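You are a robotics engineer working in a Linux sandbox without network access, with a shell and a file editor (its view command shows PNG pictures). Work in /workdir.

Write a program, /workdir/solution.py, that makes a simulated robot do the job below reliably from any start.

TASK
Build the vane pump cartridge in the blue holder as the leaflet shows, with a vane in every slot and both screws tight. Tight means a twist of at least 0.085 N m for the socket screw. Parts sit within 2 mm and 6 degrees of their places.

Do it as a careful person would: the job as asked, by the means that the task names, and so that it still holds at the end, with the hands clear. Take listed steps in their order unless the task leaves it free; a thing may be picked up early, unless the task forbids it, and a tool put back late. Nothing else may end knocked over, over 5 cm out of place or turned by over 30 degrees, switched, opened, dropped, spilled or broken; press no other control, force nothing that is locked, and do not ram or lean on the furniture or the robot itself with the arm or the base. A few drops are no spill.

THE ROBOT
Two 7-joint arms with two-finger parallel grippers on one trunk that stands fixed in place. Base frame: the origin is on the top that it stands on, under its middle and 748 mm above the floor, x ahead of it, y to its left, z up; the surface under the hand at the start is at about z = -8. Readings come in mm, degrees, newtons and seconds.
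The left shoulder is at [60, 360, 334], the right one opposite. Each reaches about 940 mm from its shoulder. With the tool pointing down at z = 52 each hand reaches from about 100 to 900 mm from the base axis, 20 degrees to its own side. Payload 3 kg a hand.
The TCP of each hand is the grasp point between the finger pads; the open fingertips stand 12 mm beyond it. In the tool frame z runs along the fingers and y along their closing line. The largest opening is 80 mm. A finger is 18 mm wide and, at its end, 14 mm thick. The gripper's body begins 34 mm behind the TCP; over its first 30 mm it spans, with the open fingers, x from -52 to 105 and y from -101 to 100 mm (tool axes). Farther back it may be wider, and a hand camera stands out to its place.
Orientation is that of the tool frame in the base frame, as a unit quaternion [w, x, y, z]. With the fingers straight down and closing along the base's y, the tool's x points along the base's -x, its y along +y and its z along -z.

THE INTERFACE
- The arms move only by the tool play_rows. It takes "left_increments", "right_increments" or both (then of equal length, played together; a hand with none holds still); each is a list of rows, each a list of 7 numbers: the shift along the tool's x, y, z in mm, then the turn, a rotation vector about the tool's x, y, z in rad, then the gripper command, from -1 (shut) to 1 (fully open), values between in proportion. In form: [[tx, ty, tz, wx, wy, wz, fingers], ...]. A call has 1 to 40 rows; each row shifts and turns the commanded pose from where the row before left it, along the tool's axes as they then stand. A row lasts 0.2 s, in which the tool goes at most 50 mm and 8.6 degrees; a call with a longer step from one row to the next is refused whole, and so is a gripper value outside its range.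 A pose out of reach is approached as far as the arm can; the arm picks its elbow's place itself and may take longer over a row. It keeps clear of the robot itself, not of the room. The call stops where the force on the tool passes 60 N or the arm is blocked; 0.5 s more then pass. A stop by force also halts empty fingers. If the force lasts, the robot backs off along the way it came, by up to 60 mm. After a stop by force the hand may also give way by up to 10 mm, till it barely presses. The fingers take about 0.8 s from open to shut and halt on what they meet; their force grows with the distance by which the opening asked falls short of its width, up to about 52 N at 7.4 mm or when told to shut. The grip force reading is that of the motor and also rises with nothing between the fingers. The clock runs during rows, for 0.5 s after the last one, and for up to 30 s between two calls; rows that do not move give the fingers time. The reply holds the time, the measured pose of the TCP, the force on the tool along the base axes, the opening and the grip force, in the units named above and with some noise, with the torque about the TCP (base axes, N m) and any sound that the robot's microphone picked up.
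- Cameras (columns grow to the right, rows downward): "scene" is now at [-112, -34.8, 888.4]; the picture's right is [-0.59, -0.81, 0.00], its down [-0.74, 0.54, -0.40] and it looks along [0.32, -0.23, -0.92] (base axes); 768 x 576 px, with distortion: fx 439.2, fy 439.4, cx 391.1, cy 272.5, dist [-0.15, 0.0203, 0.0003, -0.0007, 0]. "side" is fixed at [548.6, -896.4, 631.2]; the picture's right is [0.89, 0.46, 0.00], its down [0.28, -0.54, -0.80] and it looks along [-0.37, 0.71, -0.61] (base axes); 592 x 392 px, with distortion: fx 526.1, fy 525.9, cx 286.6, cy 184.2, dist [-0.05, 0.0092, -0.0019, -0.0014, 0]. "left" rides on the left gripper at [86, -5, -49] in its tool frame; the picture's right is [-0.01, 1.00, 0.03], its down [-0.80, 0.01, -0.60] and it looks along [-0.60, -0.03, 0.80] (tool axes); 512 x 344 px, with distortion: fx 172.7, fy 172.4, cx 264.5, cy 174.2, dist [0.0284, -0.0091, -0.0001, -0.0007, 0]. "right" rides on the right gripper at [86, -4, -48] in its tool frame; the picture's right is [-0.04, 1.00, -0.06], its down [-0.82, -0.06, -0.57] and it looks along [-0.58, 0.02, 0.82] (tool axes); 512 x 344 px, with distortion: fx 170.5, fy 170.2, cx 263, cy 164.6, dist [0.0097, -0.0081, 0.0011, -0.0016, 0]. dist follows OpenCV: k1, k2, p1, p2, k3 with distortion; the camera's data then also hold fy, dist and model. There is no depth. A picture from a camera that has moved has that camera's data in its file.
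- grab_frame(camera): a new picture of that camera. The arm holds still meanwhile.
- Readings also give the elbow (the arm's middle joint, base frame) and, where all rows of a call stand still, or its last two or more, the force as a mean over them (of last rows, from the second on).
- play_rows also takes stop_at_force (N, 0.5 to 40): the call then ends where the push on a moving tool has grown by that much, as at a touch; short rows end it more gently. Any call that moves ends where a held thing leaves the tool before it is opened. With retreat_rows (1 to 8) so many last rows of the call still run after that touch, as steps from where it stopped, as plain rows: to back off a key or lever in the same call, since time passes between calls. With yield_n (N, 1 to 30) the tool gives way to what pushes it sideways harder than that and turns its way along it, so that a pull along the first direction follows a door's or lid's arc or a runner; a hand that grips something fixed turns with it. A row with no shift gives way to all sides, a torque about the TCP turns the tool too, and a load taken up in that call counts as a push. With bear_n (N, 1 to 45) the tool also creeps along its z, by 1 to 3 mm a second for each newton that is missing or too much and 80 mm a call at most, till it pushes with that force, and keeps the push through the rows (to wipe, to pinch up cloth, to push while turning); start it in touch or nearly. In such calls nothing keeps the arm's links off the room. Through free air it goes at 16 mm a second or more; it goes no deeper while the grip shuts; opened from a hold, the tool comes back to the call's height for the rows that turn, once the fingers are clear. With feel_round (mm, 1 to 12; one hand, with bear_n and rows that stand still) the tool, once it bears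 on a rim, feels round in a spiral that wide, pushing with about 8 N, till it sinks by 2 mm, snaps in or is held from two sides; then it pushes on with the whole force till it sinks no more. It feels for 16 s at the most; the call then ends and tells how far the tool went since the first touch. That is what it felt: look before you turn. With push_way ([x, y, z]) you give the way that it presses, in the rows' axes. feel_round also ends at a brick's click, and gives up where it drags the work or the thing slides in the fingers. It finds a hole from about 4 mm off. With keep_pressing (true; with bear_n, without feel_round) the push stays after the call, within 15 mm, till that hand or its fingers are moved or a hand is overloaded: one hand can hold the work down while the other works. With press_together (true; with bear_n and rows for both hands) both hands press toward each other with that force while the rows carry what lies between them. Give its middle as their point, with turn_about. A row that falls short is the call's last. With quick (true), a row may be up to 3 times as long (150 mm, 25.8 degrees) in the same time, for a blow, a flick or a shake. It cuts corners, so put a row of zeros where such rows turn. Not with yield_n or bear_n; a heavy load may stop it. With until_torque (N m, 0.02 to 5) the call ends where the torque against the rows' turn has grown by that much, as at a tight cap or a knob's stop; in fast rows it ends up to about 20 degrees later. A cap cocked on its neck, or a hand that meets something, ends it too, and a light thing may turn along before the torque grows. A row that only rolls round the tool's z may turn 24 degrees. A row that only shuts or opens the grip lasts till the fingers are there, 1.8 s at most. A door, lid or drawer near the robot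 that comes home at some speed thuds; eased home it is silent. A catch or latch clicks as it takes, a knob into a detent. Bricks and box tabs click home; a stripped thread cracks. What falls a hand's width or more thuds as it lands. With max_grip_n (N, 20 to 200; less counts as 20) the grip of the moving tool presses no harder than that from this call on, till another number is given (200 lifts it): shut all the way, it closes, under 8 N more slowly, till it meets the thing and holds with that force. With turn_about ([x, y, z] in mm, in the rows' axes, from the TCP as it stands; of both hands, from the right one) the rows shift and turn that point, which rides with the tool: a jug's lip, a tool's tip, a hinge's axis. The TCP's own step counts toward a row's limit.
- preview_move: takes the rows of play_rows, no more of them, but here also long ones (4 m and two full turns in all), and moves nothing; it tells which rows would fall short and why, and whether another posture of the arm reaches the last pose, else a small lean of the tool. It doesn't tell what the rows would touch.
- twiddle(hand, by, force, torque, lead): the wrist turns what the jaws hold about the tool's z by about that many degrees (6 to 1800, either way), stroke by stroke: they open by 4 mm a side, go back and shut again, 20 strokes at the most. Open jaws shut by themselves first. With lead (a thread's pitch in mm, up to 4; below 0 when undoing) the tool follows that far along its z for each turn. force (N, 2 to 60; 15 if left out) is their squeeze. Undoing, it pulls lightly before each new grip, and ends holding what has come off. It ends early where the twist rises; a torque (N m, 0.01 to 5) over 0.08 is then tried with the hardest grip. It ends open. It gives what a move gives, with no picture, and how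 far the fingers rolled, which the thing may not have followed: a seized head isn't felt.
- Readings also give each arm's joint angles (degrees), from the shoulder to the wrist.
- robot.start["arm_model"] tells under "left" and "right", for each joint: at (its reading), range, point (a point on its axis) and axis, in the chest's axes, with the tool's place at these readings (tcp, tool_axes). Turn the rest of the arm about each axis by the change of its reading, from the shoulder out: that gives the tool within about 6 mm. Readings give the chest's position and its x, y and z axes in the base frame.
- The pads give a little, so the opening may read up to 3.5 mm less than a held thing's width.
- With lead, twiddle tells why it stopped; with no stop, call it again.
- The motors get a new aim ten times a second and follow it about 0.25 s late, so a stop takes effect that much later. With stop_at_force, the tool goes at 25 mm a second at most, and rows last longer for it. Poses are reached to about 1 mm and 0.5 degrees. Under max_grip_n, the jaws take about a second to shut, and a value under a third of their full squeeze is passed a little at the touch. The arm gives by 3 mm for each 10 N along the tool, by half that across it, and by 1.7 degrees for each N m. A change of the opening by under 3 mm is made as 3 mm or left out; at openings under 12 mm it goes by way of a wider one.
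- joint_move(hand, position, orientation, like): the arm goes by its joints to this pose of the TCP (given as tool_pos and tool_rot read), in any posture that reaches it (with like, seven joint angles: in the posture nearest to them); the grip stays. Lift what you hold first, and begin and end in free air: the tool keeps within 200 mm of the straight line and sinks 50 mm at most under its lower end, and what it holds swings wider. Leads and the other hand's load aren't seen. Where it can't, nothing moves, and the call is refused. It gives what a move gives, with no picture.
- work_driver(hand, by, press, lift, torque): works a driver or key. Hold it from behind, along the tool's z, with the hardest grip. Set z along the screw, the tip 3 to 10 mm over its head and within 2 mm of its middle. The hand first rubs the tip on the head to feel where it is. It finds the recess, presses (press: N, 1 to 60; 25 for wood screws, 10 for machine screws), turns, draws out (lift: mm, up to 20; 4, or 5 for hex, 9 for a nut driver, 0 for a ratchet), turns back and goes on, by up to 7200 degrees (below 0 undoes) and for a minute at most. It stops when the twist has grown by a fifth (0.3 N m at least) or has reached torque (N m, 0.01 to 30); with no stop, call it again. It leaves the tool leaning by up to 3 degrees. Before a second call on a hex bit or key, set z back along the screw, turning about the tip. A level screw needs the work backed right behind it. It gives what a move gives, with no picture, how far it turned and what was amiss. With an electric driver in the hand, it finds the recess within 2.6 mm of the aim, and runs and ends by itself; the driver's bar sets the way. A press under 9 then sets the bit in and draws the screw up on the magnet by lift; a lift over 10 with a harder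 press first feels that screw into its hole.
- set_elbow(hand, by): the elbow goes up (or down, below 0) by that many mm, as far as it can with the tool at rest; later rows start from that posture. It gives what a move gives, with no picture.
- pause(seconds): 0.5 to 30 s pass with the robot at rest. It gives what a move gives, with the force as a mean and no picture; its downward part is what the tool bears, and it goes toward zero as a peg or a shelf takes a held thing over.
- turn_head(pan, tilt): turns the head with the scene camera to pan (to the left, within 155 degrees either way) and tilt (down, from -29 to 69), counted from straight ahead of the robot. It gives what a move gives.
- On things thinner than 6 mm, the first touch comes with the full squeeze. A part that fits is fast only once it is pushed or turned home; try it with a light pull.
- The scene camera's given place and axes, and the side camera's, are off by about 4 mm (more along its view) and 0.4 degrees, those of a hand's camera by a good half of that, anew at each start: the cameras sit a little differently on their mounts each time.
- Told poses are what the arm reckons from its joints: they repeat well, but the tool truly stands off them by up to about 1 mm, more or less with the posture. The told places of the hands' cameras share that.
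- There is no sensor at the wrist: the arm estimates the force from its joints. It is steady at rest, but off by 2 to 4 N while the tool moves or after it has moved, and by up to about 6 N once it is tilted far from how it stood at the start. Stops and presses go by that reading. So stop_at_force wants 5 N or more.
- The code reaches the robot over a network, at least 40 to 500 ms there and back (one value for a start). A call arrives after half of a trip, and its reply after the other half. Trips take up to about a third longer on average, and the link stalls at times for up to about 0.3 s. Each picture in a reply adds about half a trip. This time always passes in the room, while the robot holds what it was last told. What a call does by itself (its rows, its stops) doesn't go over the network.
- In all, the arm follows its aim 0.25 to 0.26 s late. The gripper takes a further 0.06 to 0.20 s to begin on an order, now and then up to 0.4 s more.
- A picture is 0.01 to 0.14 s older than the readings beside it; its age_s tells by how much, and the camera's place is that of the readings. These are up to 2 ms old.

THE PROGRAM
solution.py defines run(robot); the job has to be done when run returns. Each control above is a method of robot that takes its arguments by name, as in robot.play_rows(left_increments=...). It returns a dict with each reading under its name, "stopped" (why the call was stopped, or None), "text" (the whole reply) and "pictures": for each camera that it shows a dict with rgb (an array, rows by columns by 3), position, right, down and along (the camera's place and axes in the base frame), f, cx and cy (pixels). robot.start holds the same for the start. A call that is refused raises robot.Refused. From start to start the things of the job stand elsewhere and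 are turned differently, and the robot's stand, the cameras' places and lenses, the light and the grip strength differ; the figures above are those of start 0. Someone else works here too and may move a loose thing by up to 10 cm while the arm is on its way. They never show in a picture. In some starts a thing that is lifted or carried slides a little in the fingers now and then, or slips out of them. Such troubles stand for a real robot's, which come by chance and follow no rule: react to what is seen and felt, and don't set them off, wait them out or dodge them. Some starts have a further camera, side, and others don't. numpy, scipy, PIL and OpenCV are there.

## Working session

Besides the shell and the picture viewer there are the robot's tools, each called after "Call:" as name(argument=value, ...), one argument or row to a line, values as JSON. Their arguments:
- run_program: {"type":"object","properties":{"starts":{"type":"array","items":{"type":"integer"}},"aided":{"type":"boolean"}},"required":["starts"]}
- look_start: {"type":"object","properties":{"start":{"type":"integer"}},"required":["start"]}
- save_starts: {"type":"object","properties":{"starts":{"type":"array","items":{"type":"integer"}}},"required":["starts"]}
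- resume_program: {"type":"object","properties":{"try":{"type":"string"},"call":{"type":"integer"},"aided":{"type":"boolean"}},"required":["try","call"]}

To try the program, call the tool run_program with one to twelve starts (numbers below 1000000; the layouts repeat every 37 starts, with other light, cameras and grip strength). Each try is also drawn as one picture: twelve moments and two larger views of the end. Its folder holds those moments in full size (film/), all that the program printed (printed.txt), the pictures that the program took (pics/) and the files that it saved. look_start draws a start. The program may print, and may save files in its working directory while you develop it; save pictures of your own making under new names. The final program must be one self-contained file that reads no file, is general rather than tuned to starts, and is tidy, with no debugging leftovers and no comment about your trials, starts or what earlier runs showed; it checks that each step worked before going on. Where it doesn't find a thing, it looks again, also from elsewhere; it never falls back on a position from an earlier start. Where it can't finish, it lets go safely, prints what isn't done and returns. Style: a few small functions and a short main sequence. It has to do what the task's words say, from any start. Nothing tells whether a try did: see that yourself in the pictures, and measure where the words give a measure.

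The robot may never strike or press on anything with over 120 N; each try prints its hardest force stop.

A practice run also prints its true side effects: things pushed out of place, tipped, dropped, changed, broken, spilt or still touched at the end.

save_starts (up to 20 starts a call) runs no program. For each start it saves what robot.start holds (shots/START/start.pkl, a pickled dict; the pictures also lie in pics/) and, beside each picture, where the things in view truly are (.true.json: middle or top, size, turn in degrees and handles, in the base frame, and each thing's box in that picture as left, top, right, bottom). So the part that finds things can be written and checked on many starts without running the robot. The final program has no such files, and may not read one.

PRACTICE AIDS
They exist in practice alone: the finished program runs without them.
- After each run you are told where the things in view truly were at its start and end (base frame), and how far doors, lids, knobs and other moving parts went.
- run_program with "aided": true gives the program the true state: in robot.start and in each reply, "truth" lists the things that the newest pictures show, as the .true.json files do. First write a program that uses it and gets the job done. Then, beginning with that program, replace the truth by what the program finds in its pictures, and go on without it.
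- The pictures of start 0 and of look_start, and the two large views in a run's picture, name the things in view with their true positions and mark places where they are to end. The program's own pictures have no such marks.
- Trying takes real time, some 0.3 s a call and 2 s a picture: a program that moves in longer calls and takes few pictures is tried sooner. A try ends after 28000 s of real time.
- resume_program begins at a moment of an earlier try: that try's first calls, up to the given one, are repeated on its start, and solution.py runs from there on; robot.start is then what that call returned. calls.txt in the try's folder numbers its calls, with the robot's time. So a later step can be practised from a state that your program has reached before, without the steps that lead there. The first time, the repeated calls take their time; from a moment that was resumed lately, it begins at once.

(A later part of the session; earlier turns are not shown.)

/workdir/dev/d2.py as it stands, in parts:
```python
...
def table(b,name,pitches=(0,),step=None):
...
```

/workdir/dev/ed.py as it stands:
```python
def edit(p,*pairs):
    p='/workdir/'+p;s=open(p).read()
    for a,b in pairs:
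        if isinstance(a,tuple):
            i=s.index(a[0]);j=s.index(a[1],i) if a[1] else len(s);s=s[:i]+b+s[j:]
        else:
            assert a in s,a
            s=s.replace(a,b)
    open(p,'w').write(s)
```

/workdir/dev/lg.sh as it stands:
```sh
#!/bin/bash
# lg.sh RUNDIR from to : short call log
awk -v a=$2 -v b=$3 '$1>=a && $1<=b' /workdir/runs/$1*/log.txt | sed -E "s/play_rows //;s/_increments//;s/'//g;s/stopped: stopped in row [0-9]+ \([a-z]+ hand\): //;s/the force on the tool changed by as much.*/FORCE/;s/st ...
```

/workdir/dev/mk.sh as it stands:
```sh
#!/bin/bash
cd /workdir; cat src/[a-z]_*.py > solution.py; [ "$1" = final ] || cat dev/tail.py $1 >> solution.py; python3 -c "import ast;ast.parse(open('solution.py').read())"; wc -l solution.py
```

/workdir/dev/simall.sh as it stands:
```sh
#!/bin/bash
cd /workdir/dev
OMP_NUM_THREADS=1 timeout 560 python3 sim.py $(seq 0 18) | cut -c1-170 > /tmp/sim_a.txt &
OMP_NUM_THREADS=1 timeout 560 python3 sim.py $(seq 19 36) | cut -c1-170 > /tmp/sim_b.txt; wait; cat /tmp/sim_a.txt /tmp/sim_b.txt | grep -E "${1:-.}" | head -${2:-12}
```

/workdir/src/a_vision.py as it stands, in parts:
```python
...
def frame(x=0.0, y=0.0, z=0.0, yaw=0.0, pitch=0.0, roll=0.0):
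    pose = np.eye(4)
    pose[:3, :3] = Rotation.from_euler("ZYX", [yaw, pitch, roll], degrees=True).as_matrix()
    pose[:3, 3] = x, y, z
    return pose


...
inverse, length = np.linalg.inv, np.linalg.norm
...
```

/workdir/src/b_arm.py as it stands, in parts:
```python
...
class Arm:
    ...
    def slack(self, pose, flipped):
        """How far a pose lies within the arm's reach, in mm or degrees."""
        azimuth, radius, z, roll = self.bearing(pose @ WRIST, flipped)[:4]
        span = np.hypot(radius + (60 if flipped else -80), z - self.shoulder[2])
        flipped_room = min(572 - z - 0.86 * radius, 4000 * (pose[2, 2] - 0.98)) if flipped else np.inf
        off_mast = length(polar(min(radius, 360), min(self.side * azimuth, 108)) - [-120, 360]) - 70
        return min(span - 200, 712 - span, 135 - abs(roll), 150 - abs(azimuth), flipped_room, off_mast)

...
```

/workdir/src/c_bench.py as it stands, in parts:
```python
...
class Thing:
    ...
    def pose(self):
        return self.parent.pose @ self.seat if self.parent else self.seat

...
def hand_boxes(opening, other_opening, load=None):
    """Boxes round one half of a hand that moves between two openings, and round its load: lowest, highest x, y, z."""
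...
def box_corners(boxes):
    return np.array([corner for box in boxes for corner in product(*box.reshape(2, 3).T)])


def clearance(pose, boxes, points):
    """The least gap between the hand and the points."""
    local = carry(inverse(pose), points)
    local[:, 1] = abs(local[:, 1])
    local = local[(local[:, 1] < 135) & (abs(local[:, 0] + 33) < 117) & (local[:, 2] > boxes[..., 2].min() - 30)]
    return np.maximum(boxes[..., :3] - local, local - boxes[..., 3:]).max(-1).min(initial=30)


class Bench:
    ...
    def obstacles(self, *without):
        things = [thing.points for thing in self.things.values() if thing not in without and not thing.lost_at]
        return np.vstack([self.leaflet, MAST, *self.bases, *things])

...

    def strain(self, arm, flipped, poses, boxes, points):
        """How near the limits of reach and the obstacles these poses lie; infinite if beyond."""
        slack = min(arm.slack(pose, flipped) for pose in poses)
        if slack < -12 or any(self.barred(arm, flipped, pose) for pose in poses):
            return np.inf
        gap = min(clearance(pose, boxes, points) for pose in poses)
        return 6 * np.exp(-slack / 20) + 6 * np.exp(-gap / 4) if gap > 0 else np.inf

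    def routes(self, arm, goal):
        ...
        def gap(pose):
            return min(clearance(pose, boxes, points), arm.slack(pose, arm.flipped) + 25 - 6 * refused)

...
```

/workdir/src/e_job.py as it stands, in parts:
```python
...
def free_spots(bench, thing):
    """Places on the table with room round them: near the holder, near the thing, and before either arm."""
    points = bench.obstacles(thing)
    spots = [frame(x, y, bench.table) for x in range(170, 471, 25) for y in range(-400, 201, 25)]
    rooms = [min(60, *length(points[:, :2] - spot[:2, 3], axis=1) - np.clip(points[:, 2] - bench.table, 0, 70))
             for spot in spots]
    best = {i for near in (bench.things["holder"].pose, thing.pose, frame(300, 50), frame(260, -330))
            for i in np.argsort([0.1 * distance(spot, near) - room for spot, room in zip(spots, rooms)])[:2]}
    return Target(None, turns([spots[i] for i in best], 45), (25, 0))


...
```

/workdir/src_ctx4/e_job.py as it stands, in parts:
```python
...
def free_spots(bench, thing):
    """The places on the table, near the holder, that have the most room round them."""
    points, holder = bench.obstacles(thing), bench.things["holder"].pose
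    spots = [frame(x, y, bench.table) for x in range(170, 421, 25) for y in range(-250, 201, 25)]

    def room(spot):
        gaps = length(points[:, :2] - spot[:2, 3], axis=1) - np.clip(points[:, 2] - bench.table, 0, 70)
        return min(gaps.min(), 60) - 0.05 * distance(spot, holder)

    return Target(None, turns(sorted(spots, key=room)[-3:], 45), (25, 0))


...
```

View /workdir/start0/pics/000_side.png

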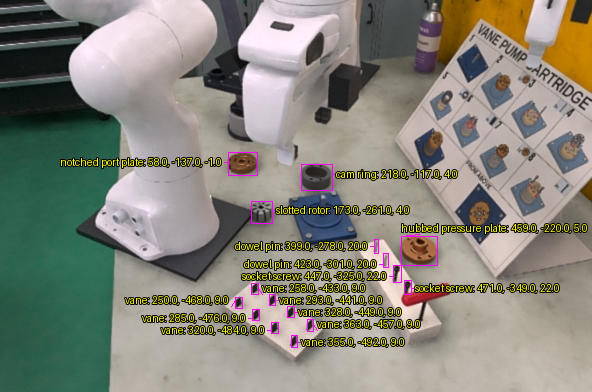

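```bash
cd /workdir/dev && cat > e1.py <<'E'
from ed import edit
edit('src/c_bench.py',
('''def clearance(pose, boxes, points):''','''HAND_BODY = box_corners(hand_boxes(0, 0)[2:])


def clearance(pose, boxes, points):'''),
('''    def strain(self, arm, flipped, poses, boxes, points):''','''    def gap(self, pose, boxes, points):
        """The least gap between the hand and the points, or between its body and the table."""
        return min(clearance(pose, boxes, points), (HAND_BODY @ pose[2, :3]).min() + pose[2, 3] - self.table)

    def strain(self, arm, flipped, poses, boxes, points):'''),
('gap = min(clearance(pose, boxes, points) for pose in poses)','gap = min(self.gap(pose, boxes, points) for pose in poses)'),
('return min(clearance(pose, boxes, points), arm.slack(','return min(self.gap(pose, boxes, points), arm.slack('),
)
edit('src/e_job.py',
('''    points = bench.obstacles(thing)
    spots = [frame(x, y, bench.table) for x in range(170, 471, 25) for y in range(-400, 201, 25)]
''','''    points, holder = bench.obstacles(thing), bench.things["holder"].pose
    spots = [frame(x, y, bench.table) for x in range(170, 471, 25) for y in range(-400, 201, 25)
             if length(holder[:2, 3] - [x, y]) < 330]
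'''),
('for near in (bench.things["holder"].pose, thing.pose,','for near in (holder, thing.pose,'))
E
python3 e1.py; cd ..; dev/simall.sh . 40
```

```text
0 85s LLL!roLLLRF~FFFFFFL~!scRLL!keRLR max (15.9, 'vane')
1 11s LLRLLLLLLLLLLLLLRRR max (9.7, 'vane') roomy [-66.  46.   0.  -0.] 12
2 7s RRRRRLLLLLLLLLLLRRR max (8.8, 'port') roomy [29. 28.  0.  0.] 8
3 3s LLLRLLLLLLLLLRRLR max (10.1, 'vane')
4 20s RRR!roRRRLLLLLLLLLLLRLL max (11.1, 'rotor') roomy [ 70. -39.   0.  -0.] 13
5 2s LLLRLRRRRRRRLLLLR max (7.7, 'screw')
6 2s RRRRRLLLLLLLLRRLL max (7.3, 'pressure')
7 6s LLLLLRRRRRRLLRRLLLR max (11.4, 'port') roomy [ 17. -38.   0. -25.] 9
8 2s RRRRRLLLLLLLLRRLL max (9.1, 'vane')
9 4s LLL!roLLLRRRRRRRRLLLR max (10.8, 'vane')
10 7s RRRRRLLLLLLLLLLLRLL max (10.3, 'pressure') roomy [ 17. -25.   0.  25.] 8
11 2s LLLLLRRRRLLLLLLLR max (9.3, 'vane')
12 7s LLLL!caRRRRRRRRLRLRLR max (8.7, 'cam')
13 2s RRRRRLLLLLLLLLRLL max (9.9, 'vane')
14 4s LLLLLLLLLLLLLLLRLLL max (10.5, 'vane') roomy [ -8. -41.   0. -25.] 9
15 19s LLLLLRRLLRRLLRRLRLR max (9.3, 'vane') roomy [-46. -50.   0. -50.] 11
16 8s LLLRRLLLLLLLLLLLRRR max (10.0, 'vane') roomy [31.  5.  0. 50.] 9
17 8s LLLRRLLLLLLLLLLLRLL max (10.0, 'vane') roomy [-10. -59.   0.   0.] 9
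18 3s LLLLLLLLLLLLLLRRR max (11.3, 'vane')
19 8s LLLLLLLLLLLLLLLLRLL max (7.7, 'port') roomy [ 49. -13.   0.  25.] 8
20 3s RRRLLLLLLLLLLLRLL max (10.7, 'vane')
21 7s RRR!roRRRLLLLLLLLLLLRLL max (9.2, 'vane') roomy [ 4. -6.  0. 25.] 8
22 18s LLL!roLLLLLLLLLLLLLLF~!scR~L!keRLR max (26.8, 'screw') roomy [120.   2.   0.   0.] 17
23 21s LLLRRLLLLLLLLLLLRLL max (10.0, 'port') roomy [ 11. -39.   0.  25.] 12
24 2s LLLLLRRRRRLLLLRRR max (10.2, 'screw')
25 10s RLLLLLLLLLLLLLLLLLR max (8.6, 'screw') roomy [ 79. -80.   0.  50.] 12
26 7s !poRRRRRRLLLLLLLLLLLRLL max (9.9, 'vane') roomy [ 35. -39.   0.  25.] 9
27 9s LLLLLRRRRRRRRRLLRLR max (11.7, 'vane') roomy [-24.  36.   0. -25.] 10
28 11s LLLLLLLLLLLLLLLLRLR max (17.2, 'screw') roomy [ 73. -33.   0.  -0.] 12
29 2s LLLLLRRLLLLLLLLLL max (10.8, 'vane')
30 7s LLLLLLLLLLLLLLLRLLL max (10.3, 'vane') roomy [ 51.  33.   0. -25.] 13
31 3s LLLLLLLLLLLLLLLLLLL max (9.2, 'vane') roomy [-40.   6.   0.   0.] 11
32 13s LLLLRRRRRLLLLRRLLLR max (9.7, 'vane') roomy [ 45. -67.   0. -25.] 12
33 40s LLL!roLLF~FFL~LLLLLLLLLLL max (23.7, 'cam') roomy [ -1. -33.   0. -25.] 11
34 2s LLLLLRRRRRRLLLRRR max (15.1, 'port')
35 8s LLLLRLLLLLLLLLLLRLL max (9.9, 'vane') roomy [ -2. -44.   0.  25.] 8
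36 4s RRRRRLLLLLLLLLLLLLL max (10.0, 'vane') roomy [ 20. -35.   0.   0.] 9
```

```bash
cd /workdir && dev/mk.sh && cat dev/sum.sh
```

```text
1816 solution.py
#!/bin/bash
for d in /workdir/runs/$1*; do echo "== ${d##*/} $(tail -1 $d/out.txt)"; grep -E "${2:-trouble|EXC|HARD|FALLEN|HEARD|not done|roomy \[[^]]*[1-9]}" $d/out.txt | sed -E 's/ +/ /g;s/([0-9]\.[0-9])[0-9]+/\1/g;s/trouble: //' | cut -c1-${3:-160} | uniq -c | sed -E 's/^ *1 //;s/^ *([0-9]+) /\1x /' | head -${4:-14}; done
```

Call:
run_program(
  starts=[74,96,107,102,78,86,91,100,104,90,83,89],
  aided=true,
)

```text
start 74: the program ran to its end; ended at 1895 s after 1097 calls; force stops 0; side effects: none; picture: runs/048_start74/film.png
truly, at the start (base frame, mm): notched port plate middle [58.0, -137.0, -1.0], turned 154.0 degrees; slotted rotor middle [173.0, -261.0, 4.0], turned 164.0 degrees; cam ring middle [218.0, -117.0, 4.0], turned 91.0 degrees; hubbed pressure plate middle [459.0, -220.0, 5.0], turned 108.0 degrees; vane middle [250.0, -468.0, 9.0], turned -103.0 degrees; vane middle [285.0, -476.0, 9.0], turned -103.0 degrees; vane middle [320.0, -484.0, 9.0], turned -103.0 degrees; vane middle [355.0, -492.0, 9.0], turned -103.0 degrees; vane middle [328.0, -449.0, 9.0], turned -107.0 degrees; vane middle [363.0, -457.0, 9.0], turned -103.0 degrees; dowel pin middle [399.0, -278.0, 20.0], turned -7.0 degrees; dowel pin middle [423.0, -301.0, 20.0], turned 116.0 degrees; socket screw middle [447.0, -325.0, 22.0], turned -147.0 degrees; socket screw middle [471.0, -349.0, 22.0], turned 71.0 degrees; leaflet middle [525.0, 1.0, 127.0], turned -50.0 degrees; t-handle hex key middle [504.0, -381.0, 39.0], turned 45.0 degrees
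truly, at the end (base frame, mm): notched port plate middle [276.0, -218.0, 11.0], turned -50.0 degrees; slotted rotor middle [276.0, -218.0, 30.0], turned 129.0 degrees; cam ring middle [276.0, -218.0, 30.0], turned -50.0 degrees; hubbed pressure plate middle [276.0, -218.0, 55.0], turned 130.0 degrees; vane middle [272.0, -204.0, 30.0], turned 106.0 degrees; vane middle [290.0, -214.0, 30.0], turned 17.0 degrees; vane middle [262.0, -222.0, 30.0], turned 17.0 degrees; vane middle [269.0, -230.0, 30.0], turned 61.0 degrees; vane middle [288.0, -225.0, 30.0], turned -28.0 degrees; vane middle [264.0, -212.0, 30.0], turned 150.0 degrees; dowel pin middle [301.0, -221.0, 27.0], turned -14.0 degrees; socket screw middle [454.0, -322.0, 22.0], turned -150.0 degrees; socket screw middle [186.0, -458.0, -5.0], turned -167.0 degrees

start 96: the program ran to its end; ended at 126 s after 58 calls; force stops 0; side effects: none; picture: runs/048_start96/film.png
truly, at the start (base frame, mm): notched port plate middle [158.0, -28.0, 5.0], turned -69.0 degrees; slotted rotor middle [163.0, 131.0, 10.0], turned 118.0 degrees; cam ring middle [346.0, -163.0, 10.0], turned 75.0 degrees; hubbed pressure plate middle [298.0, -29.0, 11.0], turned -164.0 degrees; vane middle [224.0, -400.0, 15.0], turned -171.0 degrees; vane middle [230.0, -435.0, 15.0], turned -171.0 degrees; vane middle [236.0, -471.0, 15.0], turned -171.0 degrees; vane middle [242.0, -506.0, 15.0], turned -171.0 degrees; vane middle [260.0, -394.0, 15.0], turned -171.0 degrees; vane middle [266.0, -430.0, 15.0], turned 10.0 degrees; vane middle [271.0, -465.0, 15.0], turned -171.0 degrees; vane middle [277.0, -501.0, 15.0], turned -171.0 degrees; dowel pin middle [422.0, -328.0, 26.0], turned 134.0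 degrees; dowel pin middle [408.0, -359.0, 26.0], turned 65.0 degrees; socket screw middle [394.0, -390.0, 28.0], turned -146.0 degrees; socket screw middle [380.0, -421.0, 28.0], turned -73.0 degrees
truly, at the end (base frame, mm): notched port plate middle [158.0, -28.0, 5.0], turned -69.0 degrees; slotted rotor middle [163.0, 131.0, 10.0], turned 118.0 degrees; cam ring middle [346.0, -163.0, 10.0], turned 75.0 degrees; hubbed pressure plate middle [298.0, -29.0, 11.0], turned -164.0 degrees; vane middle [224.0, -400.0, 15.0], turned -171.0 degrees; vane middle [230.0, -435.0, 15.0], turned -171.0 degrees; vane middle [236.0, -471.0, 15.0], turned -171.0 degrees; vane middle [242.0, -506.0, 15.0], turned -171.0 degrees; vane middle [260.0, -394.0, 15.0], turned -171.0 degrees; vane middle [266.0, -430.0, 15.0], turned 10.0 degrees; vane middle [271.0, -465.0, 15.0], turned -171.0 degrees; vane middle [277.0, -501.0, 15.0], turned -171.0 degrees; dowel pin middle [422.0, -328.0, 26.0], turned 134.0 degrees; dowel pin middle [408.0, -359.0, 26.0], turned 65.0 degrees; socket screw middle [394.0, -390.0, 28.0], turned -146.0 degrees; socket screw middle [380.0, -421.0, 28.0], turned -73.0 degrees

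start 107: the program ran to its end; ended at 1357 s after 654 calls; force stops 0; side effects: none; picture: runs/048_start107/film.png
truly, at the start (base frame, mm): notched port plate middle [163.0, 99.0, 5.0], turned -6.0 degrees; slotted rotor middle [100.0, -14.0, 10.0], turned 18.0 degrees; cam ring middle [-57.0, -96.0, 10.0], turned 131.0 degrees; hubbed pressure plate middle [287.0, -24.0, 11.0], turned 102.0 degrees; vane middle [235.0, -324.0, 15.0], turned -126.0 degrees; vane middle [264.0, -346.0, 15.0], turned -128.0 degrees; vane middle [293.0, -367.0, 15.0], turned -126.0 degrees; vane middle [322.0, -388.0, 15.0], turned -126.0 degrees; vane middle [256.0, -295.0, 15.0], turned 58.0 degrees; vane middle [285.0, -316.0, 15.0], turned -126.0 degrees; vane middle [314.0, -337.0, 15.0], turned -126.0 degrees; vane middle [344.0, -359.0, 15.0], turned -126.0 degrees; dowel pin middle [348.0, -123.0, 26.0], turned -116.0 degrees; dowel pin middle [374.0, -145.0, 26.0], turned -37.0 degrees; socket screw middle [400.0, -167.0, 29.0], turned -47.0 degrees; socket screw middle [426.0, -188.0, 29.0], turned -117.0 degrees
truly, at the end (base frame, mm): notched port plate middle [235.0, -175.0, 17.0], turned -46.0 degrees; slotted rotor middle [236.0, -175.0, 36.0], turned 44.0 degrees; cam ring middle [236.0, -174.0, 36.0], turned 133.0 degrees; hubbed pressure plate middle [236.0, -175.0, 61.0], turned 133.0 degrees; vane middle [248.0, -180.0, 36.0], turned 156.0 degrees; vane middle [223.0, -169.0, 36.0], turned 156.0 degrees; vane middle [241.0, -161.0, 36.0], turned -114.0 degrees; vane middle [230.0, -161.0, 36.0], turned -68.0 degrees; vane middle [222.0, -180.0, 36.0], turned 22.0 degrees; vane middle [230.0, -188.0, 36.0], turned -112.0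 degrees; vane middle [241.0, -188.0, 36.0], turned -68.0 degrees; vane middle [249.0, -169.0, 36.0], turned -159.0 degrees; dowel pin middle [260.0, -176.0, 33.0], turned 139.0 degrees; dowel pin middle [210.0, -173.0, 33.0], turned -150.0 degrees; socket screw middle [218.0, -157.0, 41.0], turned -154.0 degrees; socket screw middle [252.0, -192.0, 41.0], turned 1.0 degrees

start 102: the program ran to its end; ended at 225 s after 236 calls; force stops 0; side effects: none; picture: runs/048_start102/film.png
truly, at the start (base frame, mm): notched port plate middle [404.0, -259.0, 6.0], turned -110.0 degrees; slotted rotor middle [133.0, 87.0, 11.0], turned 18.0 degrees; cam ring middle [164.0, -39.0, 11.0], turned 76.0 degrees; hubbed pressure plate middle [377.0, -92.0, 12.0], turned 78.0 degrees; vane middle [132.0, -160.0, 16.0], turned -165.0 degrees; vane middle [142.0, -195.0, 16.0], turned -165.0 degrees; vane middle [151.0, -230.0, 16.0], turned -165.0 degrees; vane middle [161.0, -265.0, 16.0], turned -165.0 degrees; vane middle [167.0, -151.0, 16.0], turned -165.0 degrees; vane middle [176.0, -186.0, 16.0], turned 16.0 degrees; vane middle [186.0, -220.0, 16.0], turned -165.0 degrees; vane middle [195.0, -255.0, 16.0], turned -165.0 degrees; dowel pin middle [272.0, -309.0, 27.0], turned -103.0 degrees; dowel pin middle [291.0, -338.0, 27.0], turned 17.0 degrees; socket screw middle [309.0, -367.0, 29.0], turned 163.0 degrees; socket screw middle [327.0, -396.0, 29.0], turned 157.0 degrees
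truly, at the end (base frame, mm): notched port plate middle [261.0, -160.0, 18.0], turned -96.0 degrees; slotted rotor middle [89.0, 55.0, 11.0], turned 19.0 degrees; cam ring middle [164.0, -39.0, 11.0], turned 76.0 degrees; hubbed pressure plate middle [377.0, -92.0, 12.0], turned 78.0 degrees; vane middle [132.0, -160.0, 16.0], turned -165.0 degrees; vane middle [142.0, -195.0, 16.0], turned -165.0 degrees; vane middle [151.0, -230.0, 16.0], turned -165.0 degrees; vane middle [161.0, -265.0, 16.0], turned -165.0 degrees; vane middle [167.0, -151.0, 16.0], turned -165.0 degrees; vane middle [176.0, -186.0, 16.0], turned 16.0 degrees; vane middle [186.0, -220.0, 16.0], turned -165.0 degrees; vane middle [195.0, -255.0, 16.0], turned -165.0 degrees; dowel pin middle [276.0, -181.0, 34.0], turned -105.0 degrees; socket screw middle [309.0, -367.0, 29.0], turned 163.0 degrees; socket screw middle [327.0, -396.0, 29.0], turned 157.0 degrees; vane block middle [164.0, -208.0, 6.0], turned -75.0 degrees

start 78: the program ran to its end; ended at 1480 s after 573 calls; force stops 2, the hardest at 60 N; side effects: none; picture: runs/048_start78/film.png
truly, at the start (base frame, mm): notched port plate middle [328.0, 255.0, 4.0], turned 94.0 degrees; slotted rotor middle [99.0, 24.0, 8.0], turned 44.0 degrees; cam ring middle [183.0, 115.0, 9.0], turned 4.0 degrees; hubbed pressure plate middle [352.0, -40.0, 10.0], turned -68.0 degrees; vane middle [147.0, -159.0, 13.0], turned -180.0 degrees; vane middle [147.0, -195.0, 13.0], turned -180.0 degrees; vane middle [148.0, -231.0, 13.0], turned 0.0 degrees; vane middle [148.0, -267.0, 13.0], turned -180.0 degrees; vane middle [183.0, -195.0, 13.0], turned -180.0 degrees; vane middle [184.0, -231.0, 13.0], turned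 -180.0 degrees; vane middle [184.0, -267.0, 13.0], turned -2.0 degrees; dowel pin middle [385.0, -129.0, 25.0], turned 105.0 degrees; dowel pin middle [369.0, -158.0, 25.0], turned -77.0 degrees; socket screw middle [352.0, -188.0, 27.0], turned -100.0 degrees; socket screw middle [336.0, -218.0, 27.0], turned 127.0 degrees; leaflet middle [558.0, 73.0, 136.0], turned -77.0 degrees
truly, at the end (base frame, mm): notched port plate middle [221.0, 2.0, 16.0], turned -86.0 degrees; slotted rotor middle [221.0, 2.0, 34.0], turned -176.0 degrees; cam ring middle [222.0, 2.0, 35.0], turned 94.0 degrees; hubbed pressure plate middle [222.0, 2.0, 60.0], turned -86.0 degrees; vane middle [236.0, -3.0, 34.0], turned 161.0 degrees; vane middle [228.0, -11.0, 34.0], turned -62.0 degrees; vane middle [215.0, 14.0, 34.0], turned 117.0 degrees; vane middle [217.0, -11.0, 34.0], turned -109.0 degrees; vane middle [208.0, -5.0, 34.0], turned -153.0 degrees; vane middle [226.0, 15.0, 34.0], turned -108.0 degrees; vane middle [236.0, 9.0, 34.0], turned 26.0 degrees; socket screw middle [220.0, 27.0, 39.0], turned 146.0 degrees; socket screw middle [223.0, -22.0, 39.0], turned 87.0 degrees

start 86: the program ran to its end; ended at 333 s after 168 calls; force stops 0; side effects: none; picture: runs/048_start86/film.png
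truly, at the start (base frame, mm): notched port plate middle [153.0, 0.0, 2.0], turned 59.0 degrees; slotted rotor middle [201.0, -268.0, 7.0], turned -31.0 degrees; cam ring middle [-86.0, -77.0, 7.0], turned 135.0 degrees; hubbed pressure plate middle [136.0, -162.0, 8.0], turned 86.0 degrees; vane middle [412.0, -282.0, 12.0], turned -124.0 degrees; vane middle [442.0, -302.0, 12.0], turned -124.0 degrees; vane middle [471.0, -323.0, 12.0], turned -124.0 degrees; vane middle [501.0, -343.0, 12.0], turned -124.0 degrees; vane middle [432.0, -252.0, 12.0], turned -124.0 degrees; vane middle [462.0, -273.0, 12.0], turned -124.0 degrees; vane middle [492.0, -293.0, 12.0], turned -124.0 degrees; vane middle [521.0, -313.0, 12.0], turned -124.0 degrees; dowel pin middle [475.0, -78.0, 23.0], turned 156.0 degrees; dowel pin middle [489.0, -109.0, 23.0], turned 11.0 degrees; socket screw middle [502.0, -141.0, 26.0], turned -59.0 degrees; socket screw middle [516.0, -172.0, 26.0], turned 47.0 degrees
truly, at the end (base frame, mm): notched port plate middle [309.0, -152.0, 14.0], turned -39.0 degrees; slotted rotor middle [201.0, -268.0, 7.0], turned -31.0 degrees; cam ring middle [-86.0, -77.0, 7.0], turned 135.0 degrees; hubbed pressure plate middle [136.0, -162.0, 8.0], turned 86.0 degrees; vane middle [412.0, -282.0, 12.0], turned -124.0 degrees; vane middle [442.0, -302.0, 12.0], turned -124.0 degrees; vane middle [471.0, -323.0, 12.0], turned -124.0 degrees; vane middle [501.0, -343.0, 12.0], turned -124.0 degrees; vane middle [432.0, -252.0, 12.0], turned -124.0 degrees; vane middle [462.0, -273.0, 12.0], turned -124.0 degrees; vane middle [492.0, -293.0, 12.0], turned -124.0 degrees; vane middle [521.0, -313.0, 12.0], turned -124.0 degrees; dowel pin middle [335.0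, -150.0, 30.0], turned 107.0 degrees; dowel pin middle [489.0, -109.0, 23.0], turned 11.0 degrees; socket screw middle [503.0, -141.0, 26.0], turned -60.0 degrees; socket screw middle [516.0, -172.0, 26.0], turned 47.0 degrees

start 91: the program ran to its end; ended at 1307 s after 685 calls; force stops 0; side effects: none; picture: runs/048_start91/film.png
truly, at the start (base frame, mm): notched port plate middle [165.0, 54.0, 4.0], turned 61.0 degrees; slotted rotor middle [6.0, 150.0, 8.0], turned -105.0 degrees; cam ring middle [126.0, 182.0, 9.0], turned -170.0 degrees; hubbed pressure plate middle [286.0, 29.0, 10.0], turned 70.0 degrees; vane middle [84.0, -212.0, 13.0], turned -110.0 degrees; vane middle [118.0, -224.0, 13.0], turned -110.0 degrees; vane middle [152.0, -236.0, 13.0], turned -110.0 degrees; vane middle [186.0, -248.0, 13.0], turned -110.0 degrees; vane middle [96.0, -178.0, 13.0], turned 73.0 degrees; vane middle [130.0, -190.0, 13.0], turned -110.0 degrees; vane middle [164.0, -202.0, 13.0], turned -110.0 degrees; vane middle [198.0, -214.0, 13.0], turned -110.0 degrees; dowel pin middle [362.0, -56.0, 25.0], turned 174.0 degrees; dowel pin middle [373.0, -88.0, 25.0], turned -67.0 degrees; socket screw middle [384.0, -120.0, 27.0], turned -58.0 degrees; socket screw middle [395.0, -153.0, 27.0], turned -133.0 degrees
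truly, at the end (base frame, mm): notched port plate middle [211.0, -54.0, 16.0], turned -51.0 degrees; slotted rotor middle [212.0, -54.0, 34.0], turned 40.0 degrees; cam ring middle [211.0, -54.0, 35.0], turned 129.0 degrees; hubbed pressure plate middle [211.0, -54.0, 60.0], turned 129.0 degrees; vane middle [218.0, -41.0, 34.0], turned -118.0 degrees; vane middle [205.0, -66.0, 34.0], turned -118.0 degrees; vane middle [216.0, -67.0, 34.0], turned -73.0 degrees; vane middle [207.0, -40.0, 34.0], turned -73.0 degrees; vane middle [199.0, -47.0, 34.0], turned -28.0 degrees; vane middle [197.0, -59.0, 34.0], turned -162.0 degrees; vane middle [226.0, -50.0, 34.0], turned -163.0 degrees; vane middle [224.0, -60.0, 34.0], turned 152.0 degrees; dowel pin middle [236.0, -57.0, 32.0], turned 105.0 degrees; dowel pin middle [186.0, -51.0, 32.0], turned 26.0 degrees; socket screw middle [227.0, -73.0, 39.0], turned -82.0 degrees; socket screw middle [196.0, -35.0, 39.0], turned -169.0 degrees

start 100: the program ran to its end; ended at 1349 s after 633 calls; force stops 0; side effects: none; picture: runs/048_start100/film.png
truly, at the start (base frame, mm): notched port plate middle [120.0, 240.0, 0.0], turned 116.0 degrees; slotted rotor middle [412.0, -18.0, 4.0], turned -94.0 degrees; cam ring middle [262.0, 98.0, 5.0], turned -155.0 degrees; hubbed pressure plate middle [386.0, 192.0, 6.0], turned -132.0 degrees; vane middle [169.0, -196.0, 9.0], turned -168.0 degrees; vane middle [177.0, -231.0, 9.0], turned -168.0 degrees; vane middle [184.0, -266.0, 9.0], turned -168.0 degrees; vane middle [192.0, -301.0, 9.0], turned -168.0 degrees; vane middle [204.0, -188.0, 9.0], turned -168.0 degrees; vane middle [212.0, -224.0, 9.0], turned -170.0 degrees; vane middle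 [219.0, -259.0, 9.0], turned -168.0 degrees; vane middle [227.0, -294.0, 9.0], turned -168.0 degrees; dowel pin middle [359.0, -148.0, 21.0], turned 120.0 degrees; dowel pin middle [369.0, -180.0, 21.0], turned 127.0 degrees; socket screw middle [380.0, -213.0, 23.0], turned 99.0 degrees; socket screw middle [390.0, -245.0, 23.0], turned 21.0 degrees
truly, at the end (base frame, mm): notched port plate middle [294.0, -39.0, 12.0], turned -86.0 degrees; slotted rotor middle [295.0, -40.0, 30.0], turned 5.0 degrees; cam ring middle [295.0, -40.0, 31.0], turned 94.0 degrees; hubbed pressure plate middle [294.0, -40.0, 56.0], turned -85.0 degrees; vane middle [281.0, -35.0, 30.0], turned 162.0 degrees; vane middle [289.0, -27.0, 30.0], turned -63.0 degrees; vane middle [301.0, -52.0, 30.0], turned -64.0 degrees; vane middle [307.0, -33.0, 30.0], turned -155.0 degrees; vane middle [308.0, -44.0, 30.0], turned 162.0 degrees; vane middle [291.0, -52.0, 30.0], turned -108.0 degrees; vane middle [282.0, -46.0, 30.0], turned -155.0 degrees; vane middle [299.0, -27.0, 30.0], turned -108.0 degrees; dowel pin middle [313.0, -57.0, 28.0], turned 179.0 degrees; dowel pin middle [276.0, -23.0, 29.0], turned 140.0 degrees; socket screw middle [297.0, -64.0, 35.0], turned 50.0 degrees; socket screw middle [293.0, -15.0, 35.0], turned -54.0 degrees

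start 104: the program ran to its end; ended at 543 s after 350 calls; force stops 0; side effects: none; picture: runs/048_start104/film.png
truly, at the start (base frame, mm): notched port plate middle [327.0, 122.0, -1.0], turned -28.0 degrees; slotted rotor middle [203.0, 20.0, 4.0], turned -103.0 degrees; cam ring middle [391.0, -77.0, 4.0], turned 111.0 degrees; hubbed pressure plate middle [80.0, 201.0, 5.0], turned -147.0 degrees; vane middle [113.0, -129.0, 9.0], turned 153.0 degrees; vane middle [97.0, -162.0, 9.0], turned 153.0 degrees; vane middle [80.0, -194.0, 9.0], turned 153.0 degrees; vane middle [64.0, -226.0, 9.0], turned 153.0 degrees; vane middle [145.0, -146.0, 9.0], turned 153.0 degrees; vane middle [129.0, -178.0, 9.0], turned 153.0 degrees; vane middle [112.0, -210.0, 9.0], turned 153.0 degrees; vane middle [96.0, -242.0, 9.0], turned 153.0 degrees; dowel pin middle [339.0, -226.0, 20.0], turned -26.0 degrees; dowel pin middle [328.0, -258.0, 20.0], turned 173.0 degrees; socket screw middle [316.0, -290.0, 22.0], turned 44.0 degrees; socket screw middle [305.0, -322.0, 22.0], turned 1.0 degrees
truly, at the end (base frame, mm): notched port plate middle [229.0, -79.0, 11.0], turned -89.0 degrees; slotted rotor middle [229.0, -79.0, 30.0], turned -89.0 degrees; cam ring middle [230.0, -79.0, 30.0], turned 91.0 degrees; hubbed pressure plate middle [80.0, 201.0, 5.0], turned -147.0 degrees; vane middle [106.0, -81.0, 9.0], turned 137.0 degrees; vane middle [82.0, -107.0, 9.0], turned 137.0 degrees; vane middle [58.0, -134.0, 9.0], turned 137.0 degrees; vane middle [34.0, -160.0, 9.0], turned 137.0 degrees; vane middle [133.0, -105.0, 9.0], turned 134.0 degrees; vane middle [109.0, -132.0, 9.0], turned 137.0 degrees; vane middle [84.0, -158.0, 9.0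], turned 137.0 degrees; vane middle [60.0, -185.0, 9.0], turned 137.0 degrees; dowel pin middle [247.0, -97.0, 27.0], turned 71.0 degrees; dowel pin middle [212.0, -61.0, 27.0], turned -136.0 degrees; socket screw middle [317.0, -290.0, 22.0], turned 43.0 degrees; socket screw middle [306.0, -322.0, 22.0], turned 1.0 degrees

start 90: the program ran to its end; ended at 1256 s after 611 calls; force stops 0; side effects: none; picture: runs/048_start90/film.png
truly, at the start (base frame, mm): notched port plate middle [457.0, -27.0, -1.0], turned 28.0 degrees; slotted rotor middle [170.0, 82.0, 4.0], turned 42.0 degrees; cam ring middle [213.0, -34.0, 4.0], turned 80.0 degrees; hubbed pressure plate middle [374.0, 146.0, 5.0], turned 67.0 degrees; vane middle [256.0, -223.0, 9.0], turned 157.0 degrees; vane middle [242.0, -256.0, 9.0], turned 157.0 degrees; vane middle [228.0, -290.0, 9.0], turned 157.0 degrees; vane middle [213.0, -323.0, 9.0], turned 157.0 degrees; vane middle [289.0, -237.0, 9.0], turned 157.0 degrees; vane middle [275.0, -271.0, 9.0], turned 157.0 degrees; vane middle [261.0, -304.0, 9.0], turned 157.0 degrees; vane middle [247.0, -337.0, 9.0], turned 157.0 degrees; dowel pin middle [407.0, -159.0, 20.0], turned -112.0 degrees; dowel pin middle [406.0, -193.0, 20.0], turned -105.0 degrees; socket screw middle [404.0, -227.0, 23.0], turned 109.0 degrees; socket screw middle [403.0, -261.0, 23.0], turned -125.0 degrees
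truly, at the end (base frame, mm): notched port plate middle [314.0, -42.0, 11.0], turned -85.0 degrees; slotted rotor middle [314.0, -42.0, 30.0], turned 95.0 degrees; cam ring middle [314.0, -42.0, 30.0], turned 94.0 degrees; hubbed pressure plate middle [314.0, -42.0, 55.0], turned 94.0 degrees; vane middle [327.0, -47.0, 30.0], turned 161.0 degrees; vane middle [320.0, -54.0, 30.0], turned -63.0 degrees; vane middle [326.0, -36.0, 30.0], turned -154.0 degrees; vane middle [318.0, -29.0, 30.0], turned -109.0 degrees; vane middle [299.0, -37.0, 30.0], turned 162.0 degrees; vane middle [308.0, -30.0, 30.0], turned -64.0 degrees; vane middle [310.0, -56.0, 30.0], turned -108.0 degrees; vane middle [301.0, -49.0, 30.0], turned -153.0 degrees; dowel pin middle [332.0, -59.0, 27.0], turned -40.0 degrees; dowel pin middle [296.0, -25.0, 27.0], turned -83.0 degrees; socket screw middle [312.0, -18.0, 35.0], turned 91.0 degrees; socket screw middle [316.0, -67.0, 35.0], turned -153.0 degrees

start 83: the program ran to its end; ended at 841 s after 692 calls; force stops 0; side effects: vp key is still touched; picture: runs/048_start83/film.png
truly, at the start (base frame, mm): notched port plate middle [352.0, -104.0, 3.0], turned 140.0 degrees; slotted rotor middle [113.0, -20.0, 8.0], turned -129.0 degrees; cam ring middle [206.0, -161.0, 8.0], turned -74.0 degrees; hubbed pressure plate middle [287.0, -40.0, 9.0], turned 68.0 degrees; vane middle [382.0, -334.0, 13.0], turned -94.0 degrees; vane middle [418.0, -337.0, 13.0], turned -94.0 degrees; vane middle [454.0, -339.0, 13.0], turned -94.0 degrees; vane middle [490.0, -342.0, 13.0], turned -94.0 degrees; vane middle [385.0, -298.0, 13.0], turned -94.0 degrees; vane middle [421.0, -301.0, 13.0], turned -94.0 degrees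; vane middle [457.0, -304.0, 13.0], turned -94.0 degrees; vane middle [492.0, -306.0, 13.0], turned -94.0 degrees; dowel pin middle [421.0, -142.0, 24.0], turned -30.0 degrees; dowel pin middle [449.0, -161.0, 24.0], turned 44.0 degrees; socket screw middle [477.0, -180.0, 26.0], turned -117.0 degrees; socket screw middle [505.0, -199.0, 26.0], turned -179.0 degrees
truly, at the end (base frame, mm): notched port plate middle [316.0, -194.0, 15.0], turned -40.0 degrees; slotted rotor middle [316.0, -194.0, 34.0], turned -39.0 degrees; cam ring middle [317.0, -194.0, 34.0], turned -40.0 degrees; hubbed pressure plate middle [317.0, -194.0, 59.0], turned -40.0 degrees; vane middle [303.0, -191.0, 34.0], turned 163.0 degrees; vane middle [330.0, -198.0, 34.0], turned 162.0 degrees; vane middle [321.0, -180.0, 34.0], turned -108.0 degrees; vane middle [329.0, -187.0, 34.0], turned -152.0 degrees; vane middle [304.0, -201.0, 34.0], turned -152.0 degrees; vane middle [313.0, -208.0, 34.0], turned -109.0 degrees; vane middle [323.0, -207.0, 34.0], turned -64.0 degrees; vane middle [310.0, -182.0, 34.0], turned -61.0 degrees; dowel pin middle [342.0, -193.0, 31.0], turned -111.0 degrees; dowel pin middle [292.0, -195.0, 31.0], turned -51.0 degrees; socket screw middle [298.0, -178.0, 44.0], turned -2.0 degrees; socket screw middle [335.0, -210.0, 44.0], turned -110.0 degrees

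start 89: the program ran to its end; ended at 1304 s after 646 calls; force stops 0; side effects: none; picture: runs/048_start89/film.png
truly, at the start (base frame, mm): notched port plate middle [239.0, -253.0, 5.0], turned -167.0 degrees; slotted rotor middle [279.0, 29.0, 10.0], turned 43.0 degrees; cam ring middle [414.0, -30.0, 10.0], turned 176.0 degrees; hubbed pressure plate middle [161.0, -58.0, 11.0], turned -174.0 degrees; vane middle [275.0, -410.0, 15.0], turned -80.0 degrees; vane middle [310.0, -404.0, 15.0], turned -78.0 degrees; vane middle [346.0, -398.0, 15.0], turned -80.0 degrees; vane middle [381.0, -392.0, 15.0], turned -80.0 degrees; vane middle [269.0, -375.0, 15.0], turned -80.0 degrees; vane middle [304.0, -369.0, 15.0], turned -80.0 degrees; vane middle [339.0, -363.0, 15.0], turned -80.0 degrees; vane middle [375.0, -357.0, 15.0], turned -80.0 degrees; dowel pin middle [442.0, -99.0, 26.0], turned 109.0 degrees; dowel pin middle [467.0, -122.0, 26.0], turned 113.0 degrees; socket screw middle [492.0, -145.0, 29.0], turned -22.0 degrees; socket screw middle [517.0, -168.0, 29.0], turned -75.0 degrees
truly, at the end (base frame, mm): notched port plate middle [309.0, -156.0, 17.0], turned -43.0 degrees; slotted rotor middle [309.0, -155.0, 36.0], turned -43.0 degrees; cam ring middle [309.0, -156.0, 36.0], turned 136.0 degrees; hubbed pressure plate middle [309.0, -156.0, 61.0], turned 136.0 degrees; vane middle [322.0, -149.0, 36.0], turned -156.0 degrees; vane middle [304.0, -169.0, 36.0], turned -111.0 degrees; vane middle [314.0, -142.0, 36.0], turned -111.0 degrees; vane middle [323.0, -160.0, 36.0], turned -21.0 degrees; vane middle [296.0, -150.0, 36.0], turned 159.0 degrees; vane middle [295.0, -162.0, 36.0], turned -156.0 degrees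; vane middle [315.0, -168.0, 36.0], turned -67.0 degrees; vane middle [304.0, -143.0, 36.0], turned -65.0 degrees; dowel pin middle [284.0, -156.0, 33.0], turned 17.0 degrees; dowel pin middle [334.0, -156.0, 33.0], turned 9.0 degrees; socket screw middle [291.0, -139.0, 41.0], turned -77.0 degrees; socket screw middle [327.0, -172.0, 41.0], turned -159.0 degrees
```

```bash
cd /workdir; dev/sum.sh 048 "" 150 16
```

```text
== 048_start100 calls 633 cpu 30
FALLEN port plate 119 [370. 99. 0. 90.] sq err [ 0. -0. 0.] 0
roomy [-35. 39. 0. 25.] 9
== 048_start102 calls 236 cpu 20
the rotor is not where it was
the left hand finds no way to [250. 90. 400.]
the rotor is not where it was
the left hand finds no way to [250. 90. 400.]
the rotor is not where it was
the left hand finds no way to [250. 90. 400.]
the rotor is not where it was
stopped, as the rotor is not where it was; not done: rotor, cam ring, vanes, pressure plate, screws, tighten the screws, put the key back
4x the left hand finds no way to [250. 90. 400.]
== 048_start104 calls 350 cpu 82
roomy [ 51. 33. 0. -25.] 13
no hand can take the vane
roomy [-14. 14. 0. -0.] 13
3x no hand can take the vane
stopped, as no hand can take the vane; not done: vanes, pressure plate, screws, tighten the screws, put the key back
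== 048_start107 calls 654 cpu 51
FALLEN rotor 181 [195. 25. 0. -45.] sq err [-0. 0. -0.] 0
FALLEN cam ring 262 [196. 0. 0. 45.] sq err [ 0. 1. -0.] 0
roomy [16. 48. -0. 25.] 14
== 048_start74 calls 1097 cpu 246
FALLEN rotor 187 [245. 26. 0. 0.] sq err [0. 0. 0.] 0
the right hand was stopped on its way to [ 260. -422. 52.]
roomy [18. -9. 0. -0.] 16
2x the fingers closed to 0.0 mm on the screw
 #581 HEARD thud
FALLEN lying screw 627 [ 446. -304. 51. -75.] sq err [ 5. -20. -26.] 0
FALLEN lying screw 657 [ 448. -303. 50. -80.] sq err [ 3. -21. -24.] 0
the fingers closed to 0.0 mm on the lying screw
FALLEN lying screw 726 [ 363. -439. 11. -7.] sq err [ 88. 115. 15.] 0
FALLEN lying screw 770 [ 431. -263. 26. -46.] sq err [ 20. -61. -1.] 0
the fingers closed to 0.0 mm on the lying screw
FALLEN lying screw 827 [ 473. -332. 52. 147.] sq err [-19. 10. -26.] 4
FALLEN lying screw 858 [ 363. -438. 11. -7.] sq err [ 91. 116. 15.] 4
the fingers closed to 0.0 mm on the lying screw
FALLEN lying screw 910 [ 415. -326. 23. -45.] [11. 0.] err [39. 4. 0.] 4
FALLEN lying screw 1087 [ 362. -438. 11. -7.] sq err [ 92. 116. 14.] 4
== 048_start78 calls 573 cpu 39
FALLEN rotor 163 [345. 76. 0. -44.] sq err [-0. -1. -1.] 0
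roomy [ 37. -17. 0. 25.] 13
== 048_start83 calls 692 cpu 24
FALLEN rotor 176 [195. -1. 0. -45.] sq err [-1. 0. 0.] 0
a screw is not yet tight after 0 degrees more
the right hand finds no way to [ 345. -164. 166.]
the right hand finds no way to [ 367. -175. 166.]
the right hand finds no way to [ 322. -166. 166.]
the right hand finds no way to [ 380. -195. 166.]
the right hand finds no way to [ 382. -218. 166.]
the right hand finds no way to [ 302. -179. 166.]
the right hand finds no way to [ 326. -204. 166.]
the right hand finds no way to [ 330. -199. 166.]
the right hand finds no way to [ 336. -197. 166.]
stopped, as the right hand finds no way to [ 336. -197. 166.]; not done: tighten the screws, put the key back
4x the right hand finds no way to [ 380. -300. 400.]
== 048_start86 calls 168 cpu 59
4x the pin block is not where it was
stopped, as the pin block is not where it was; not done: dowels, rotor, cam ring, vanes, pressure plate, screws, tighten the screws, put the key back
== 048_start89 calls 646 cpu 55
roomy [ 46. 50. 0. -50.] 11
the pressure plate is not where it was
FALLEN pressure plate 462 [ 470. -376. 0. 45.] sq err [ 0. 0. -0.] 0
the pressure plate slipped out of the fingers
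FALLEN pressure plate 490 [ 470. -392. 0. 45.] sq err [ 0. -0. -0.] 0
a screw is not yet tight after 0 degrees more
== 048_start90 calls 611 cpu 28
the port plate slipped out of the fingers
FALLEN upturned port plate 63 [499. -45. 0. 135.] sq err [-0. -0. -1.] 180
FALLEN upturned port plate 85 [499. -45. 0. 135.] sq err [-0. -0. -1.] 180
the rotor does not go into its place
roomy [31. 5. 0. 50.] 10
a screw is not yet tight after 0 degrees more
== 048_start91 calls 685 cpu 82
2x the pin block is not where it was
FALLEN rotor 263 [219. 99. 0. -45.] sq err [-0. 1. 0.] 0
the rotor is not where it was
roomy [11. 59. 0. -0.] 9
the pin block is not where it was
== 048_start96 calls 58 cpu 25
stopped, as the right hand finds no way to [ 185. -179. 158.]; not done: find the parts, port plate, dowels, rotor, cam ring, vanes, pressure plate, s
```

```bash
cd /workdir && cat runs/048_start96/out.txt | cut -c1-330 | head -5; dev/lg.sh 048_start96 18 58 j 260 | awk 'NR<=14' 
```

```text
survey {'holde': (0.54, 232, -194, -85), 'vane ': (0.35, 256, -456, -81), 'pin b': (0.51, 398, -400, -114), 'port ': (0.76, 162, -30, -70), 'press': (0.6, 302, -32, 14), 'cam r': (0.61, 350, -166, 74), 'rotor': (0.56, 166, 128, 28)}
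survey {'holde': (0.54, 232, -194, -85), 'vane ': (0.35, 256, -456, -81), 'pin b': (0.51, 394, -400, -114), 'port ': (0.76, 162, -30, -70), 'press': (0.6, 302, -32, 14), 'cam r': (0.61, 350, -166, 74), 'rotor': (0.56, 166, 128, 28)}
survey {'holde': (0.54, 232, -194, -85), 'vane ': (0.38, 256, -456, -81), 'pin b': (0.53, 398, -400, -114), 'port ': (0.76, 162, -30, -70), 'press': (0.6, 302, -32, 14), 'cam r': (0.61, 350, -166, 74), 'rotor': (0.56, 166, 128, 28)}
#18survey {'holde': (0.54, 232, -194, -85), 'vane ': (0.56, 250, -448, -79), 'pin b': (0.53, 398, -400, -114), 'port ': (0.76, 162, -30, -70), 'press': (0.6, 302, -32, 14), 'cam r': (0.61, 350, -166, 74), 'rotor': (0.56, 166, 128, 28)}
#27#31#35calib left False [ 228.2 -190.2   -1.5  -85.1] [-2.4 -0.7 -0.3 -0.1  0.1 -0.1] 0.74
18 None grab_frame {camera: right} {taken: } 
19 None preview_move {right: 22} ok
20 56.8 {right: 22} [380.1, -299.9, 400.3] [-0.3, -2.9, 0.2] 80.0 [-50.0, -63.4, 41.8, 144.2, 36.6, 91.3, -27.3] {} 
21 58.7 set_elbow {hand: right, by: 200} [380.3, -300.3, 400.3] [-1.0, -1.7, 0.6] 80.0 [-5.7, -44.3, 12.9, 147.1, 9.2, 76.4, 1.3] {right hand out of reach, approached as far as the arm can: row 1} 
22 60.6 {right: 6} [330.5, -328.3, 620.4] [0.7, 0.8, -1.5] 80.0 [-6.5, -42.9, 6.4, 113.2, 4.7, 109.3, 0.0] {} 
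23 63.6 {left: 11} [250.0, 89.8, 399.3] [-0.8, 0.3, 2.4] 80.0 [45.5, -42.4, 7.5, 146.6, 5.2, 75.6, 49.8] {} 
24 None preview_move {left: 25} ok
25 69.5 {left: 25} [254.3, -231.9, 154.5] [-0.3, -0.4, 1.8] 0.0 [57.3, 26.6, 15.3, 110.6, -9.7, 44.2, 18.0] {} 
26 70.9 {left: 3} [254.5, -231.9, 154.7] [-0.3, -0.4, 1.8] 0.0 [57.3, 26.5, 15.3, 110.6, -9.7, 44.2, 18.1] {} 
27 None grab_frame {camera: left} {taken: } 
28 None preview_move {left: 6} ok
29 73.3 {left: 6} [242.8, -211.5, 80.6] [0.0, 0.0, 1.1] 39.9 [58.5, 31.7, 13.6, 115.7, -12.8, 33.9, 20.8] {} 
30 74.7 {left: 3} [242.8, -211.4, 80.7] [0.1, 0.0, 1.2] 39.9 [58.5, 31.7, 13.7, 115.8, -12.8, 33.9, 20.8] {} 
31 None grab_frame {camera: left} {taken: } 
```

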